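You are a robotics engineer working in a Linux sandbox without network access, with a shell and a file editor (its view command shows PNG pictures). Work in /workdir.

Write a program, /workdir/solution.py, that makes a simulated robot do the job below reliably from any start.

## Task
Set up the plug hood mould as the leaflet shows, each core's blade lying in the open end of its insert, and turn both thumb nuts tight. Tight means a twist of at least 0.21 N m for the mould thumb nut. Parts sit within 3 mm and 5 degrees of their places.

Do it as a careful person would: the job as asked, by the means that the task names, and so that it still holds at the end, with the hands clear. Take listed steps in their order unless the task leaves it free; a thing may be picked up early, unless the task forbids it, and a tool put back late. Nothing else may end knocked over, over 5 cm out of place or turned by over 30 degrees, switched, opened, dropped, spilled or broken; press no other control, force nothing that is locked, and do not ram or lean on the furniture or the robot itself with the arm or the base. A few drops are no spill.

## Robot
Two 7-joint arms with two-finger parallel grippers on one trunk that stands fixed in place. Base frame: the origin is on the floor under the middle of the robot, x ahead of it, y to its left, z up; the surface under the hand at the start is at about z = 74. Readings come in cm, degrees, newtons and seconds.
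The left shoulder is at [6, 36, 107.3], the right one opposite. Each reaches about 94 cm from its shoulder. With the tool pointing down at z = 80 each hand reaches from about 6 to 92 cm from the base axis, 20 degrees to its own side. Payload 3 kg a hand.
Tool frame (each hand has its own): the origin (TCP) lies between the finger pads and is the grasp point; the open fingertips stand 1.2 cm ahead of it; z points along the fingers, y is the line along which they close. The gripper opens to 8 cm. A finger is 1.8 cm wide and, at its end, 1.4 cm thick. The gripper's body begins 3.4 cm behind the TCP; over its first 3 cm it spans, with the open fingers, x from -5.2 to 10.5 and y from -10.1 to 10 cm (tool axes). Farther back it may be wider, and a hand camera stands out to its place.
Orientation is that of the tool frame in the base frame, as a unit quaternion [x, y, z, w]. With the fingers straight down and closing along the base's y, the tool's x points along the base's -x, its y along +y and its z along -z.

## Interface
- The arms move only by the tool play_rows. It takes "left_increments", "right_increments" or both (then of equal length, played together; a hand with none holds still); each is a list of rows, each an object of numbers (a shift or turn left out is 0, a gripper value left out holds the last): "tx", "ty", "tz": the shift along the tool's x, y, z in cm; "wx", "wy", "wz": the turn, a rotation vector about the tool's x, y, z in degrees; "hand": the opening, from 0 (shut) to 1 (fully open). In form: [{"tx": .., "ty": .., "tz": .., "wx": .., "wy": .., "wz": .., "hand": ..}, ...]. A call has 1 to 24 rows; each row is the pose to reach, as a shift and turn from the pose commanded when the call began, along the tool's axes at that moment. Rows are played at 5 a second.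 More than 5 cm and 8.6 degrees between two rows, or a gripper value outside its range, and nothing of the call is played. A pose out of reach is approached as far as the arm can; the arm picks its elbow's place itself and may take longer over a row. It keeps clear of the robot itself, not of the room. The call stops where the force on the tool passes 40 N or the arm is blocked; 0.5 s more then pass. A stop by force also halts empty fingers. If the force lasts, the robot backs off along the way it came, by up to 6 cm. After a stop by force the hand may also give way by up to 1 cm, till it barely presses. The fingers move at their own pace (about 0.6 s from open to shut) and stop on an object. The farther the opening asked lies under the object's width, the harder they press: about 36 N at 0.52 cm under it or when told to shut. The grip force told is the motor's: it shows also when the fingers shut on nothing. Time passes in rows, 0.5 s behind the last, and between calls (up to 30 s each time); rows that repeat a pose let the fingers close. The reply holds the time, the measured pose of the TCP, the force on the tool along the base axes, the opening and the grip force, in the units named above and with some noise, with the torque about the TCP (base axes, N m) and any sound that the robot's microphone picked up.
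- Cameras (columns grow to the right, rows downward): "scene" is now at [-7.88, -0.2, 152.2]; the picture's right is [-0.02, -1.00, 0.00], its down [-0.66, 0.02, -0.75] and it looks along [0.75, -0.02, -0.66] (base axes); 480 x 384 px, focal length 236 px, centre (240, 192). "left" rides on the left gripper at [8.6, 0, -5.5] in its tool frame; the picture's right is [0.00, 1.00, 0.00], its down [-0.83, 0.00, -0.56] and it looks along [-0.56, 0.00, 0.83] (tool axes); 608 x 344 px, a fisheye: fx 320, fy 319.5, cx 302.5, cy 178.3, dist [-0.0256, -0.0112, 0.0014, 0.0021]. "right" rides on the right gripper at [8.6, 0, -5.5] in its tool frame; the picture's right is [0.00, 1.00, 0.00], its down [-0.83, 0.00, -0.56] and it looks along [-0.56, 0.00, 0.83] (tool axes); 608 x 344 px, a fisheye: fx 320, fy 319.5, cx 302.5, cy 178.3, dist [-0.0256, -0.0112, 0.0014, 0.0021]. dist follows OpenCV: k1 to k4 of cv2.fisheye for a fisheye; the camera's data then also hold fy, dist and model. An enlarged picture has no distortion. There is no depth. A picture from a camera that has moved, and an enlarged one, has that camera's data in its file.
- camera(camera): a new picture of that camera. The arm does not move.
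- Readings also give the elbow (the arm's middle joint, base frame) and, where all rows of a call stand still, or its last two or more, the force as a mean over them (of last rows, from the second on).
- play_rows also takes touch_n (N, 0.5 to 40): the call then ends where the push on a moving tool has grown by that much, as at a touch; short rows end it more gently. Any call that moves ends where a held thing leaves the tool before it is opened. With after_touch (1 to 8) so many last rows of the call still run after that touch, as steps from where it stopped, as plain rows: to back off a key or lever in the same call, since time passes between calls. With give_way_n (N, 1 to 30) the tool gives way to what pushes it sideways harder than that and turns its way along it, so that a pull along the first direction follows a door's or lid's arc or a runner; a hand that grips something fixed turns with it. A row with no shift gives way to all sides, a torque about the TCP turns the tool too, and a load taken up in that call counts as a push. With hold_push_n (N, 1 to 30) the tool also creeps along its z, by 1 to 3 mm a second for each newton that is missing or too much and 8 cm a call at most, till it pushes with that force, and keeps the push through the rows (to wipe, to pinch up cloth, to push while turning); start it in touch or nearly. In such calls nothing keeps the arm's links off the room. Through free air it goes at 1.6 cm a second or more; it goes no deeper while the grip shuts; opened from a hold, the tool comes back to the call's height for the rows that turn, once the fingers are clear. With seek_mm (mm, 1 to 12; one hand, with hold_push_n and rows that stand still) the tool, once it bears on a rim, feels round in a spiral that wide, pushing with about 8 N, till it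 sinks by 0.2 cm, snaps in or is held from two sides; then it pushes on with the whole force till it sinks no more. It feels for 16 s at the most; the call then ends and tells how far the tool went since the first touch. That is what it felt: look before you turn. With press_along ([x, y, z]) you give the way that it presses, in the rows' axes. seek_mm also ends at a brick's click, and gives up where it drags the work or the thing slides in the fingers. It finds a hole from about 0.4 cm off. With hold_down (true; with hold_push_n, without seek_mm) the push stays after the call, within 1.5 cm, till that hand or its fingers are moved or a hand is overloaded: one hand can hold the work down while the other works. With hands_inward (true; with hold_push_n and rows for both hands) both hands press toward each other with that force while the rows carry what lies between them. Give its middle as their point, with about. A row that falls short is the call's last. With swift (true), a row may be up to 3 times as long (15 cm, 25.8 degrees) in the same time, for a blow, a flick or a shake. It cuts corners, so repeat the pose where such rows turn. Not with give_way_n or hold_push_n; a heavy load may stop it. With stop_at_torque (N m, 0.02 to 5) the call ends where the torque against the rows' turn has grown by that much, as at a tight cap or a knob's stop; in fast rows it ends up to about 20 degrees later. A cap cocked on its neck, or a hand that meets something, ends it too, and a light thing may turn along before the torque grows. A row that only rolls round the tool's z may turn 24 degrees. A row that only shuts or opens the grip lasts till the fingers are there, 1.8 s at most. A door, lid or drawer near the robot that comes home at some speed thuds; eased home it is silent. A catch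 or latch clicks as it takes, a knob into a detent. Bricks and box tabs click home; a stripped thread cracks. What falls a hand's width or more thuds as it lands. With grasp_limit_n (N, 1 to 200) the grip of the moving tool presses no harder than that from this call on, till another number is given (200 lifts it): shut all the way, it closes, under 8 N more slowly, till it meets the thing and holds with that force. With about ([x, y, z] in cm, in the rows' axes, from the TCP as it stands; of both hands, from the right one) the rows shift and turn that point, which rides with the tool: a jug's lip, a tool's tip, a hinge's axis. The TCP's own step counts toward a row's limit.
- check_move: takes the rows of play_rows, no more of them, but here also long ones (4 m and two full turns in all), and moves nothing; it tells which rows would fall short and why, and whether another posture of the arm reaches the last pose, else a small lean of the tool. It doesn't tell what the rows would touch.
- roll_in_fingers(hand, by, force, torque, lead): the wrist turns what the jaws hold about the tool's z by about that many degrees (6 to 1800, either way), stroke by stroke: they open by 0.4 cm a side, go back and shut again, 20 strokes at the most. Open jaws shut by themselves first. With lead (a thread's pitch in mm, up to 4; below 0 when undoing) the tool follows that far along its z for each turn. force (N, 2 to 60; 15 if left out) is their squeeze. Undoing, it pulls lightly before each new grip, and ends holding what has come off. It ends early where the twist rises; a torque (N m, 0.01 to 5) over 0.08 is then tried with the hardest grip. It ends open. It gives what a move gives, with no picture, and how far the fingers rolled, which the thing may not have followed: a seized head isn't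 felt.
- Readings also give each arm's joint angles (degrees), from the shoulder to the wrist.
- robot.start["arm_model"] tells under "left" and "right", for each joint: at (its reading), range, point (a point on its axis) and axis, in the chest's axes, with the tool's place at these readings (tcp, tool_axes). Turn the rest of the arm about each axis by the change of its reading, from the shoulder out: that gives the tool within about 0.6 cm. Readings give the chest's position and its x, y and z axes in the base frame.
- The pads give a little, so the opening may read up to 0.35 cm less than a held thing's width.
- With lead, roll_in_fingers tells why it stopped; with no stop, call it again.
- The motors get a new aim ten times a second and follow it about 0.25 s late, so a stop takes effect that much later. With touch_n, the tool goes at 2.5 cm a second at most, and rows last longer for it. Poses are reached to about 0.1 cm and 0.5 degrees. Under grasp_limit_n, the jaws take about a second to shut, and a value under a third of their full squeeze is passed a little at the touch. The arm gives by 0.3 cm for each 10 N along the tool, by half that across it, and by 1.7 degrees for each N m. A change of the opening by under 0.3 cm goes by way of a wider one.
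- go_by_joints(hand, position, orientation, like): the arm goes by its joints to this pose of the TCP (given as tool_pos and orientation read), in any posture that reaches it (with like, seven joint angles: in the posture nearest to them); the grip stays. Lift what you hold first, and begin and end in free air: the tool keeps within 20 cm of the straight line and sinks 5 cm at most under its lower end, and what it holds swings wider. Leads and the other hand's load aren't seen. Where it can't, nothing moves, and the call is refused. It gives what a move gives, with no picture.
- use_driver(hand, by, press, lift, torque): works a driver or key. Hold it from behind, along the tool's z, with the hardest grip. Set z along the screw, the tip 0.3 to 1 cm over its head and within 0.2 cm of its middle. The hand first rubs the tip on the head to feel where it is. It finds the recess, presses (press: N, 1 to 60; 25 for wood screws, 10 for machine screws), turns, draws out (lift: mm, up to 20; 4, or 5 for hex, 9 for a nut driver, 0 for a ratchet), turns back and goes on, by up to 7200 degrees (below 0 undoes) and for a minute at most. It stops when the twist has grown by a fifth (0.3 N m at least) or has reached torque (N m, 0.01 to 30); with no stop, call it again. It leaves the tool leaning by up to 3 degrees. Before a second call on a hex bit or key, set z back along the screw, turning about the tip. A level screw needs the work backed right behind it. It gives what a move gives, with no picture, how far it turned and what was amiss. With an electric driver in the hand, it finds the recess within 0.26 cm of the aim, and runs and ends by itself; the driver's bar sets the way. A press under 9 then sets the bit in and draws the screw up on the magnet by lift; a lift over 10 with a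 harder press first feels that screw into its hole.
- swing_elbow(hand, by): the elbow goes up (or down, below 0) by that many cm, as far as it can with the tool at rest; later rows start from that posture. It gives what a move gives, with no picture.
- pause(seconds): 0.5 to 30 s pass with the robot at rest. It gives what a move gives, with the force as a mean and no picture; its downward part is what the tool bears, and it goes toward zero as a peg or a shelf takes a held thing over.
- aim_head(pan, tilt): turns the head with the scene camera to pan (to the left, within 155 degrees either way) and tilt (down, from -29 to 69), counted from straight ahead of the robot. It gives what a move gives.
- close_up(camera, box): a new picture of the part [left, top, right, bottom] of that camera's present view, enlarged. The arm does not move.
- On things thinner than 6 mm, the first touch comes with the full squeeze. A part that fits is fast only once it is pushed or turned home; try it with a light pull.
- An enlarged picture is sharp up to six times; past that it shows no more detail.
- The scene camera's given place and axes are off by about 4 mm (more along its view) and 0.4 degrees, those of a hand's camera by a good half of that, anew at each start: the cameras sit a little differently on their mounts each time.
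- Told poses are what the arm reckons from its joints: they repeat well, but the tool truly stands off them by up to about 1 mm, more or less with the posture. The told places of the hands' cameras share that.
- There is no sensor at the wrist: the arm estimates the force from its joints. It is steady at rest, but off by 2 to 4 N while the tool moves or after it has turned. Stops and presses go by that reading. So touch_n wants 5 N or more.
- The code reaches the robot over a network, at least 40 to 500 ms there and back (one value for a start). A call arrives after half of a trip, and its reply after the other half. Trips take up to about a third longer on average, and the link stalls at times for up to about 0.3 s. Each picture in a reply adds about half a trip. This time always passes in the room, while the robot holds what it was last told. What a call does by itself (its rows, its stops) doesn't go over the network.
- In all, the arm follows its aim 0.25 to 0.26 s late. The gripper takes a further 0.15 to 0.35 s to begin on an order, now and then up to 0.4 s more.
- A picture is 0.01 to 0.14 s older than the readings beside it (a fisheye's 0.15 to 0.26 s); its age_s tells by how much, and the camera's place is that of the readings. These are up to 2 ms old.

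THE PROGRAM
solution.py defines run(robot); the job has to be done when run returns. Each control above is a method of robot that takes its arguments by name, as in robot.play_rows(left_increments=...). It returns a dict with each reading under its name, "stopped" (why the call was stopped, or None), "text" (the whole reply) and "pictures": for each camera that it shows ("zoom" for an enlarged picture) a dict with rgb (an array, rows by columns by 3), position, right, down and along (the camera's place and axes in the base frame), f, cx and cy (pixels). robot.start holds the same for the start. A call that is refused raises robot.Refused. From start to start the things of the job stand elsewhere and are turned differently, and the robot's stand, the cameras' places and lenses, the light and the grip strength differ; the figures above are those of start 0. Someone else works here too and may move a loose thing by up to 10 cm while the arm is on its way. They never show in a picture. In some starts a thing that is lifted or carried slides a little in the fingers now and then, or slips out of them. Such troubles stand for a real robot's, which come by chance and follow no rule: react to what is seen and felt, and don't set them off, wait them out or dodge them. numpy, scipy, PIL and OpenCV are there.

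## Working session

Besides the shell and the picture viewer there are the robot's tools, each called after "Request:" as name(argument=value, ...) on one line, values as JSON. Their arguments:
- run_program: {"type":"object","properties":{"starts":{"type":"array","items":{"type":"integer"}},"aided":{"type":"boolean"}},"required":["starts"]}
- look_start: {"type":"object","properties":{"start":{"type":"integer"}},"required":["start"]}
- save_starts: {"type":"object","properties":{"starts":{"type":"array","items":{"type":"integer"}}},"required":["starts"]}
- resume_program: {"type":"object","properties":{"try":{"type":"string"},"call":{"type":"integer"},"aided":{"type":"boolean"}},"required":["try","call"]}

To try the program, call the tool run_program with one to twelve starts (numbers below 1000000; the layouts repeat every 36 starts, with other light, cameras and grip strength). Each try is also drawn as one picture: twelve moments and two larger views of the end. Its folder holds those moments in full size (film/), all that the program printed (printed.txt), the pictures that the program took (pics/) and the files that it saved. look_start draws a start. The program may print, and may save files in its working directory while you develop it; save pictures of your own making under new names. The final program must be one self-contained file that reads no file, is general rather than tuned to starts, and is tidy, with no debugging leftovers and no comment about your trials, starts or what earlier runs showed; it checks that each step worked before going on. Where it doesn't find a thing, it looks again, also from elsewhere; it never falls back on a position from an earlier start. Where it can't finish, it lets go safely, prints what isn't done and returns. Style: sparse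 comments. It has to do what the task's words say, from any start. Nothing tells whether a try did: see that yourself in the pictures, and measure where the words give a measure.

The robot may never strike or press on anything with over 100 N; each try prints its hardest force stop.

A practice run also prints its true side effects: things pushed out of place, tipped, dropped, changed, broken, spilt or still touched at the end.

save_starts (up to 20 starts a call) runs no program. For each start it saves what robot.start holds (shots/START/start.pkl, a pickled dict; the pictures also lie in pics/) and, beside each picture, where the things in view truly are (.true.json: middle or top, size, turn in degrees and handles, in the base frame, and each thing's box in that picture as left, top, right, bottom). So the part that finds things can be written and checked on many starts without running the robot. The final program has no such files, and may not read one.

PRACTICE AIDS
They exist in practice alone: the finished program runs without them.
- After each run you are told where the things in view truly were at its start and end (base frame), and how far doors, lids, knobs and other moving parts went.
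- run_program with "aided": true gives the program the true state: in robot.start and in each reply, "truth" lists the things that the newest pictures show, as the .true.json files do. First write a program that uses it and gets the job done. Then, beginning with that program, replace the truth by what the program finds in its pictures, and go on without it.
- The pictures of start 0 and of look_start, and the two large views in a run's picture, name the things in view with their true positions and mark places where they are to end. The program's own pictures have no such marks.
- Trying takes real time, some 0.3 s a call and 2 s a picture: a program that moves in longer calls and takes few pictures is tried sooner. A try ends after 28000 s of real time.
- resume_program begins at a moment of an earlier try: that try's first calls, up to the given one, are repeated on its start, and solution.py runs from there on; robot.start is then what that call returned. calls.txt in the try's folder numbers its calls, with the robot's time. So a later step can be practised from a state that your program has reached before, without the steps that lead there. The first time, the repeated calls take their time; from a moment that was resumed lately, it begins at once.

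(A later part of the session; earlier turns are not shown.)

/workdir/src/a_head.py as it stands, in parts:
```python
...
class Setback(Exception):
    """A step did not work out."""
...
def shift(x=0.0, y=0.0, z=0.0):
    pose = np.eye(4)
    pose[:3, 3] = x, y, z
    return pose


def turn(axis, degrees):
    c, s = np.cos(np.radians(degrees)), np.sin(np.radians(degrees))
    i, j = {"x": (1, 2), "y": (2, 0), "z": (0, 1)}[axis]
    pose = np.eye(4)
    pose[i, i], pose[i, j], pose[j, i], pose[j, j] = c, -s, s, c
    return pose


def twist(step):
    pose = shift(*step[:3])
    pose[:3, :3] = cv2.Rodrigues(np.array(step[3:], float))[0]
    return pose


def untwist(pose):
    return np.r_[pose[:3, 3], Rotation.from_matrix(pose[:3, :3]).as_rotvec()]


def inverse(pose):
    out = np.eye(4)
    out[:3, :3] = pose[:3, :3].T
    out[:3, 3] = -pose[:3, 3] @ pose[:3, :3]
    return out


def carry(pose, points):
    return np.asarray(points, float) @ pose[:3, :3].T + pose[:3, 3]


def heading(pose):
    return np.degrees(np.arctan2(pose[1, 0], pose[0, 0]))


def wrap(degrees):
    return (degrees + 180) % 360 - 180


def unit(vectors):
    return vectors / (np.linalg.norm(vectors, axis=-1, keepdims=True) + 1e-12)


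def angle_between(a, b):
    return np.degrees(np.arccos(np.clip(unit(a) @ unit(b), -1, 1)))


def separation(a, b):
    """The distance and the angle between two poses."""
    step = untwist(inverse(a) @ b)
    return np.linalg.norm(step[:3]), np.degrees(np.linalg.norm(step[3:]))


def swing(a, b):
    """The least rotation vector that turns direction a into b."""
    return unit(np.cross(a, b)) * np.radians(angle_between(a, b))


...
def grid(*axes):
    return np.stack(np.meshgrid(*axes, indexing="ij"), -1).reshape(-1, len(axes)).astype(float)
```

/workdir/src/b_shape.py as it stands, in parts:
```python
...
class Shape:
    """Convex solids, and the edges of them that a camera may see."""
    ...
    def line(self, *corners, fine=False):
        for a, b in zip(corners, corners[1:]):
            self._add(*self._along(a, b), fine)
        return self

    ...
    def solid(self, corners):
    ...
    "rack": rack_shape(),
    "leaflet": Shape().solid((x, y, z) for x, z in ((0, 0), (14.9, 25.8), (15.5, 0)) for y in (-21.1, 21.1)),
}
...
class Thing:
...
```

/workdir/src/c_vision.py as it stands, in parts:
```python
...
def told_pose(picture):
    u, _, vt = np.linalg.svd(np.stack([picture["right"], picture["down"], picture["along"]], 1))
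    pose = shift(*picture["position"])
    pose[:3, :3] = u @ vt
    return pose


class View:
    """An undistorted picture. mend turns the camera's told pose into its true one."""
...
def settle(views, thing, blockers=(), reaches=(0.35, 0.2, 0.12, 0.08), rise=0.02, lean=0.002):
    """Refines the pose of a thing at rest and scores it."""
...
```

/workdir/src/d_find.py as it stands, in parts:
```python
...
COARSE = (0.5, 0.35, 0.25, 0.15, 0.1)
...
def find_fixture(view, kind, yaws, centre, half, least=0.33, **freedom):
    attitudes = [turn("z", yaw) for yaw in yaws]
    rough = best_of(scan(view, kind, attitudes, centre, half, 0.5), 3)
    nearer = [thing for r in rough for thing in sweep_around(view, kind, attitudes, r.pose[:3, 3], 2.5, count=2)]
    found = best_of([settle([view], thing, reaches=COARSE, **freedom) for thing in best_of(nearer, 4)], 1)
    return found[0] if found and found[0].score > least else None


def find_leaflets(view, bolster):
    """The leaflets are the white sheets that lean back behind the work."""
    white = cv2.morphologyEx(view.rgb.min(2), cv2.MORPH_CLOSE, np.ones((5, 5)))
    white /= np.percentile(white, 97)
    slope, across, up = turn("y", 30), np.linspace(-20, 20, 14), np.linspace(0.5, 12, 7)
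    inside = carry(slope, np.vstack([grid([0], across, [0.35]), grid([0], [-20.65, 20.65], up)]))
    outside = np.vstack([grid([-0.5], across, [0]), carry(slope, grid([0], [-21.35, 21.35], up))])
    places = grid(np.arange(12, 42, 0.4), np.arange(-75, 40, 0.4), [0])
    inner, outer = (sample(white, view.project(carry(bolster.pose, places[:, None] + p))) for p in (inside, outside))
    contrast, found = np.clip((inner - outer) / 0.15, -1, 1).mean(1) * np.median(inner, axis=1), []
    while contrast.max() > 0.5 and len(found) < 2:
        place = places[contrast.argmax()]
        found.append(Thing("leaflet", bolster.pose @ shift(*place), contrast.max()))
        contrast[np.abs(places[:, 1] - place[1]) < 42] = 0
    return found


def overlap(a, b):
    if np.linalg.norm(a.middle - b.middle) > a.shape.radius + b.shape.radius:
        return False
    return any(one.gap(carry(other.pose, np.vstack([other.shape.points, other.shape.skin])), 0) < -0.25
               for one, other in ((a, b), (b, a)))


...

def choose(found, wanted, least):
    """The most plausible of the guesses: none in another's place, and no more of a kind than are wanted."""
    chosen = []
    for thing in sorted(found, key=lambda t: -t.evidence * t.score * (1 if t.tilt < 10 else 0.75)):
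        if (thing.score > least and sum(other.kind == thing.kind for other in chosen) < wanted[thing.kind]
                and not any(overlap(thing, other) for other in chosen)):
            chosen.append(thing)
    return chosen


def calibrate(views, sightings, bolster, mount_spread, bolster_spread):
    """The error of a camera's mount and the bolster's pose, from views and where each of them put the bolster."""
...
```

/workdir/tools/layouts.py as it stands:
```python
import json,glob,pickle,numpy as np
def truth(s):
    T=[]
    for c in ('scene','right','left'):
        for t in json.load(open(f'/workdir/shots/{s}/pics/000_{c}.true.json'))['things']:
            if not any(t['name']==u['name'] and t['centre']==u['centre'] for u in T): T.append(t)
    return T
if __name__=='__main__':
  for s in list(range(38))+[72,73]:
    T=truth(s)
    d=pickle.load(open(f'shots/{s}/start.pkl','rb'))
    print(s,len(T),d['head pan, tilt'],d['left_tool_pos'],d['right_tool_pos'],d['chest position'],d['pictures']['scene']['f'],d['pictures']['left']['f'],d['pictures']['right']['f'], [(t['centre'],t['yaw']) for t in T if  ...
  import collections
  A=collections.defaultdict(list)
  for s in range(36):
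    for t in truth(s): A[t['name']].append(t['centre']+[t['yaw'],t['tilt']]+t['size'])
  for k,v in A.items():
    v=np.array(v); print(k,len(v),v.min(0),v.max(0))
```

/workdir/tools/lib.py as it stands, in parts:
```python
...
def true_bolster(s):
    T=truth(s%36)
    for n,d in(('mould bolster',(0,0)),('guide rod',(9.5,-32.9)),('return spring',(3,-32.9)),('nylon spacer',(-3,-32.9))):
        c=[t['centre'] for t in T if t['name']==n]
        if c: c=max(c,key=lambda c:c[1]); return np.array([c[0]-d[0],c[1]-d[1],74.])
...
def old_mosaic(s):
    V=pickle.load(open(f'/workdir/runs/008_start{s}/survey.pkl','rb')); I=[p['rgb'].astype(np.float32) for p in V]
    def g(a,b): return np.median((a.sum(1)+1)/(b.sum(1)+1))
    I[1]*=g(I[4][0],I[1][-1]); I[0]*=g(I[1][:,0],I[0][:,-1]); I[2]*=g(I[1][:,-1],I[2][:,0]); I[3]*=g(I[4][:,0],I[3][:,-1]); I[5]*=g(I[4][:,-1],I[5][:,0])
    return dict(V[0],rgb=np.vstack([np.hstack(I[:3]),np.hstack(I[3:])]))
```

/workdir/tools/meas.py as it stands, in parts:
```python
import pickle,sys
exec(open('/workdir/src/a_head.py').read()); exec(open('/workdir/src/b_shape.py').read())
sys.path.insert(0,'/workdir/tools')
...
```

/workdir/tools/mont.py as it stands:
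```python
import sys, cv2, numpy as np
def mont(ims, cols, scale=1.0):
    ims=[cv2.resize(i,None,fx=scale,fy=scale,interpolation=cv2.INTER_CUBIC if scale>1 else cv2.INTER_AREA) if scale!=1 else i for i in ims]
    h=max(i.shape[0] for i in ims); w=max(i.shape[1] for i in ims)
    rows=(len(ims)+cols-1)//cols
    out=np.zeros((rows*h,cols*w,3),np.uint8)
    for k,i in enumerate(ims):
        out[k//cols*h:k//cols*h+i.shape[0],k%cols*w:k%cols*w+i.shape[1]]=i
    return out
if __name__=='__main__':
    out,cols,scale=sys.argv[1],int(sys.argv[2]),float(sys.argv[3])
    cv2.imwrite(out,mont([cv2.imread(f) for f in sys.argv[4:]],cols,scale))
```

```bash
cd /workdir && python3 - <<'E'
p='src/d_find.py'; s=open(p).read()
s=s.replace("while contrast.max() > 0.5 and","while contrast.max() > 0.36 and")
s=s.replace('''found.append(Thing("leaflet", bolster.pose @ shift(*place), contrast.max()))''','''found.append(settle([view], Thing("leaflet", bolster.pose @ shift(*place)), reaches=(1.2, 0.8) + COARSE))''')
s=s.replace('''def choose(found, wanted, least):
    """The most plausible of the guesses: none in another's place, and no more of a kind than are wanted."""
    chosen = []
''','''def choose(found, wanted, eye, least=0.3):
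    """The most plausible of the guesses: none in another's place, and no more of a kind than are wanted."""
    def clash(a, b):
        alike = abs(a.shape.radius - b.shape.radius) < 3
        return overlap(a, b) or alike and np.linalg.norm(np.cross(a.middle - b.middle, unit(a.middle - eye))) < 0.9

    chosen = []
''').replace("and not any(overlap(thing, other) for other in chosen)):","and not any(clash(thing, other) for other in chosen)):")
open(p,'w').write(s)
p='src/b_shape.py'; s=open(p).read()
s=s.replace('''    "leaflet": Shape().solid((x, y, z) for x, z in ((0, 0), (14.9, 25.8), (15.5, 0)) for y in (-21.1, 21.1)),''','''    "leaflet": Shape(0.6).solid((x, y, z) for x, z in ((0, 0), (14.9, 25.8), (15.5, 0)) for y in (-21, 21))
    .line((7, -21, 12.15), (0, -21, 0), (0, 21, 0), (7, 21, 12.15)),''')
open(p,'w').write(s)
E
cat > src/e_arm.py <<'E'
# ---------------------------------------------------------------- arms

def hull_points(boxes, spacing):
    clouds = []
    for box in np.reshape(boxes, (-1, 3, 2)):
        points = grid(*[np.linspace(a, b, int(np.ceil((b - a) / spacing)) + 1) for a, b in box])
        clouds.append(points[(np.isclose(points, box[:, 0]) | np.isclose(points, box[:, 1])).any(1)])
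    return np.vstack(clouds)


DOWN = turn("y", 180)
FINGER = hull_points([-0.9, 0.9, 0, 1, -3.4, 1.2], 0.35)
FINGER[:, 1] *= np.interp(FINGER[:, 2], [-2.3, -0.55, 1.2], [2.6, 1.5, 1.42])
HAND = hull_points([[-2, 2, -10.1, 10.1, -15, -3.4], [-5.2, -2, -1.6, 1.6, -8, -4.2], [7.7, 11, -1.5, 1.5, -8.5, -4.7],
                    [2, 8, -1.2, 1.2, -10, -7.2], [-4, 4, -4, 4, -16, -10.3]], 0.9)
LINK_RADIUS = 6.2


def fingers(opening):
    one = FINGER + (0, opening / 2, 0)
    return np.vstack([one, one * (1, -1, 1)])


def between(start, end, stride, degrees=8.0, roll=None):
    """Evenly spaced poses up to end. roll says roughly how far the tool turns about its z on the way."""
    step = inverse(start) @ end
    lean = swing(UP, step[:3, 2])
    spin = heading(twist(np.r_[0, 0, 0, -lean]) @ step)
    if roll is not None:
        spin = roll + wrap(spin - roll)
    angle = abs(spin) + np.degrees(np.linalg.norm(lean))
    count = int(np.ceil(max(np.linalg.norm(step[:3, 3]) / stride, angle / degrees, 1e-6)))
    return [start @ twist(np.r_[step[:3, 3], lean] * t) @ turn("z", spin * t) for t in np.arange(1, count + 1) / count]


class Arm:
    def __init__(self, robot, side):
        self.robot, self.side, self.sign = robot, side, 1 if side == "left" else -1
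        self.reading, self.mend, self.calibrated = robot.start, np.eye(4), False
        self.mount = inverse(self.pose) @ told_pose(robot.start["pictures"][side])
        self.lens = robot.start["pictures"][side]
        model, chest = robot.start["arm_model"][side], shift(*robot.start["chest position"])
        chest[:3, :3] = np.transpose(robot.start["chest axes"])
        self.pivots, self.axes = carry(chest, model["point"]), unit(np.array(model["axis"]) @ chest[:3, :3].T)
        self.zero, self.tool = np.radians(model["at"]), self.pose
        self.low, self.high = np.radians(np.transpose(model["range"]) + [[5], [-5]])
        self.low[3] = np.radians(41)  # the arm is straight before the elbow reaches its stop
        self.home = shift(36, 48 * self.sign, 106) @ DOWN

    @property
    def pose(self):
        pose = shift(*self.reading[self.side + "_tool_pos"])
        pose[:3, :3] = Rotation.from_quat(self.reading[self.side + "_orientation"]).as_matrix()
        return pose

    @property
    def opening(self):
        return self.reading[self.side + "_gripper_width"]

    @property
    def joints(self):
        return np.radians(self.reading[self.side + "_joint angles"])

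    def chain(self, joints):
        frames = [np.eye(4)]
        for pivot, axis, angle in zip(self.pivots, self.axes, joints - self.zero):
            motion = twist([0, 0, 0, *axis * angle])
            motion[:3, 3] = pivot - motion[:3, :3] @ pivot
            frames.append(frames[-1] @ motion)
        turns, places = np.array(frames[:7])[:, :3, :3], np.array(frames[:7])[:, :3, 3]
        return frames[7] @ self.tool, (turns @ self.pivots[..., None])[..., 0] + places, (turns @ self.axes[..., None])[..., 0]

    def posture(self, pose, joints=None):
        """Joint angles with the elbow up that reach the pose, or None."""
        way = pose[:3, 3] - 20.7 * pose[:3, 2] - self.pivots[0]
        if np.linalg.norm(way) > 80:
            return None
        if joints is None:
            bearing = np.degrees(np.arctan2(way[1], way[0]))
            yaw = heading(twist(np.r_[0, 0, 0, swing(pose[:3, 2], -UP)]) @ pose @ DOWN)
            out = np.hypot(*way[:2]) - 55
            joints = np.radians([-self.sign * bearing, 20 + 1.4 * out, 0, 125 - 2 * out, 0, 35,
                                 wrap(self.sign * (yaw - bearing) + 45) - 45])
        ease = np.array([1, 1, 0.25, 1, 0.6, 1, 1])
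        for _ in range(16):
            tool, pivots, axes = self.chain(joints)
            error = np.r_[(pose[:3, 3] - tool[:3, 3]) / 30, cv2.Rodrigues(pose[:3, :3] @ tool[:3, :3].T)[0].ravel()]
            if np.linalg.norm(error) < 0.004:
                return joints if abs(joints[2]) < 1.3 else None
            rates = np.c_[np.cross(axes, tool[:3, 3] - pivots) / 30, axes].T * ease
            step = ease * (rates.T @ np.linalg.solve(rates @ rates.T + 2e-4 * np.eye(6), error))
            joints = np.clip(joints + step / max(1, 2.5 * np.abs(step).max()), self.low, self.high)
        return None

    def strain(self, joints):
        margin = np.degrees(np.minimum(joints - self.low, self.high - joints))
        return np.maximum(1 - margin / 25, 0).sum() * 0.5 + 0.3 * (joints[2] ** 2 + 0.3 * joints[4] ** 2)

    def links(self, joints):
        """Centres of balls that cover the wrist and the forearm."""
        tool, pivots, axes = self.chain(joints)
        wrist, elbow, bulge = pivots[4], pivots[3], -7.5 * self.sign * axes[5]
        return np.vstack([np.linspace(wrist, carry(tool, (0, 0, -19.5)), 3), carry(tool, (0, 0, -23.5)),
                          np.linspace(wrist, elbow, 10), np.linspace(wrist + bulge, (wrist + elbow + bulge) / 2, 5)])

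    def play(self, poses, opening=None, **options):
        """Follows the poses. Returns why it stopped short, or None."""
        for first in range(0, len(poses), 20):
            steps = [untwist(inverse(self.pose) @ pose) for pose in poses[first:first + 20]]
            rows = [dict(zip(("tx", "ty", "tz", "wx", "wy", "wz"), np.r_[s[:3], np.degrees(s[3:])].tolist())) for s in steps]
            if self.send(rows, opening, **options):
                return self.reading["stopped"]
        return None

    def send(self, rows, opening=None, **options):
        if opening is not None:
            rows = [dict(row, hand=float(min(opening / 8, 1))) for row in rows]
        self.reading = self.robot.play_rows(**{self.side + "_increments": rows}, **options)
        return self.reading["stopped"]

    def glide(self, goal, stride=1.5):
        stopped = self.play(between(self.pose, goal, stride) + [goal])
        if stopped:
            raise Setback(stopped)

    def feel(self, goal, stride, force=7):
        """Moves toward the goal until it meets something."""
        return self.play(between(self.pose, goal, stride), touch_n=force)

    def set_opening(self, opening):
        self.send([{}], opening)

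    def look(self, point, span):
        """An enlarged view of what lies within span of the point."""
        local = carry(inverse(self.pose @ self.mount), point)
        size = np.array(self.lens["rgb"].shape[1::-1])
        centre = unit(local[:2]) * self.lens["f"] * np.radians(angle_between(local, UP)) + (self.lens["cx"], self.lens["cy"])
        wide = np.clip(self.lens["f"] * span / max(local[2], 1), 60, 280)
        centre = np.clip(centre, (wide, 30), size - (wide, 30))
        half = np.minimum(wide, np.minimum(centre, size - centre))
        reply = self.robot.close_up(camera=self.side, box=np.r_[centre - half, centre + half].tolist())
        return View(reply["pictures"]["zoom"], self.mend)


E
cat > tmp/t4.py <<'E'
exec(open('/workdir/tools/lib.py').read())
class R: pass
r=R(); r.start=pickle.load(open('shots/0/start.pkl','rb'))
a=Arm(r,'right'); print(a.mount)
V=pickle.load(open('runs/005_start0/views.pkl','rb'))
for u in V[:12]+V[-2:]:
    a.reading=u[3]; t0=time.time(); q=a.posture(a.pose); dt=time.time()-t0
    print(u[:3],np.degrees(a.joints).round(),None if q is None else np.degrees(q).round(),np.array(separation(a.chain(a.joints)[0],a.pose)),round(dt*1e3,1))
E
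OMP_NUM_THREADS=1 python3 tmp/t4.py; OMP_NUM_THREADS=1 python3 - <<'E'
exec(open('/workdir/tools/lib.py').read())
for s in (0,1,4,6,7):
    v=View(old_mosaic(s)); B=true_bolster(s)
    b=find_fixture(v,'bolster',range(-30,31,2),np.array([66,0,74.]),(24,36),rise=.5)
    mend,b=calibrate([v],[b],Thing('bolster',shift(*B)),[.4,.4,.6,.007,.007,.007],[1e-3]*3+[1e-4]*3); v.pose=v.told@mend
    print(s,[((t.pose[:2,3]-B[:2]).round(1).tolist(),round(heading(t.pose),1),round(float(t.score),2)) for t in find_leaflets(v,b)])
E
```

```text
[[ 0.   -0.83 -0.56  8.55]
 [ 1.    0.    0.   -0.01]
 [-0.   -0.56  0.83 -5.53]
 [ 0.    0.    0.    1.  ]]
('bolster', 0, 0) [41. 46. -6. 79.  6. 56. 33.] [36. 45.  0. 79.  0. 56. 36.] [0.11 0.11] 1.4
('bolster', 0, 0) [36. 37. -7. 94.  6. 49. 27.] [30. 37.  0. 94.  0. 49. 30.] [0.04 0.08] 0.7
('bolster', 0, 0) [ 31.  31.  -8. 104.   6.  45.  20.] [ 24.  31.   0. 105.   0.  45.  24.] [0.02 0.04] 0.6
('bolster', 60, 0) [  2.  36.  30.  98. -22.  52. -20.] [ 27.  32.   0.  99.   0.  50. -33.] [0.08 0.16] 0.6
('bolster', -60, 0) [ 43.  40. -12.  86.  10.  55.  88.] [33. 39.  0. 86.  0. 55. 93.] [0.09 0.18] 0.6
('brass', 0, 34) [29. 64. 20. 45.  4. 98. 42.] [37. 62.  4. 46. 18. 99. 38.] [0.07 0.07] 0.9
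('brass', 90, 0) [ 13.  40.  36. 102. -31.  48. -26.] [ 45.  33.   0. 103.   0.  43. -45.] [0.07 0.1 ] 0.6
('brass', 0, 0) [ 50.  34.  -2. 103.   2.  43.  48.] [ 48.  34.   0. 103.   0.  43.  48.] [0.05 0.02] 0.6
('brass', 0, -30) [106.  35. -47. 127. -10.  15.  77.] [ 65.  25.  -7. 123. -56.  27. 108.] [0.05 0.08] 0.9
('copper', 90, 0) [ 26.  35.  14. 102. -12.  44. -44.] [ 39.  34.   0. 102.   0.  44. -52.] [0.02 0.08] 0.6
('copper', 0, 0) [ 79.  43. -42. 101.  36.  50.  20.] [ 42.  34.  -0. 102.  -0.  44.  42.] [0.03 0.03] 0.6
('copper', 0, -30) [111.  44. -54. 129.  32.  12.  38.] [ 56.  24.  -8. 125. -61.  22. 105.] [0.05 0.03] 0.9
('pin', 0, -30) [ 47.  56. -18.  73.  -7.  28.  46.] [ 38.  55.  -6.  73. -25.  30.  55.] [0.04 0.18] 0.6
('leaflet', 0, -30) [ 54.  36. -29.  88.   1.  33.  34.] [ 35.  33.  -5.  88. -22.  35.  47.] [0.08 0.07] 0.8
0 [([25.3, -0.0], np.float64(-0.1), 0.8), ([25.2, -58.8], np.float64(-0.6), 0.77)]
1 [([25.2, 0.0], np.float64(-0.0), 0.78), ([25.3, -58.6], np.float64(0.1), 0.72)]
4 [([24.4, -2.2], np.float64(0.6), 0.77), ([25.3, -58.8], np.float64(-0.6), 0.73)]
6 [([24.5, -0.5], np.float64(-1.1), 0.76), ([25.2, -58.7], np.float64(-0.1), 0.86)]
7 [([24.4, 1.3], np.float64(-0.4), 0.73), ([25.2, -58.7], np.float64(-0.1), 0.85)]
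```

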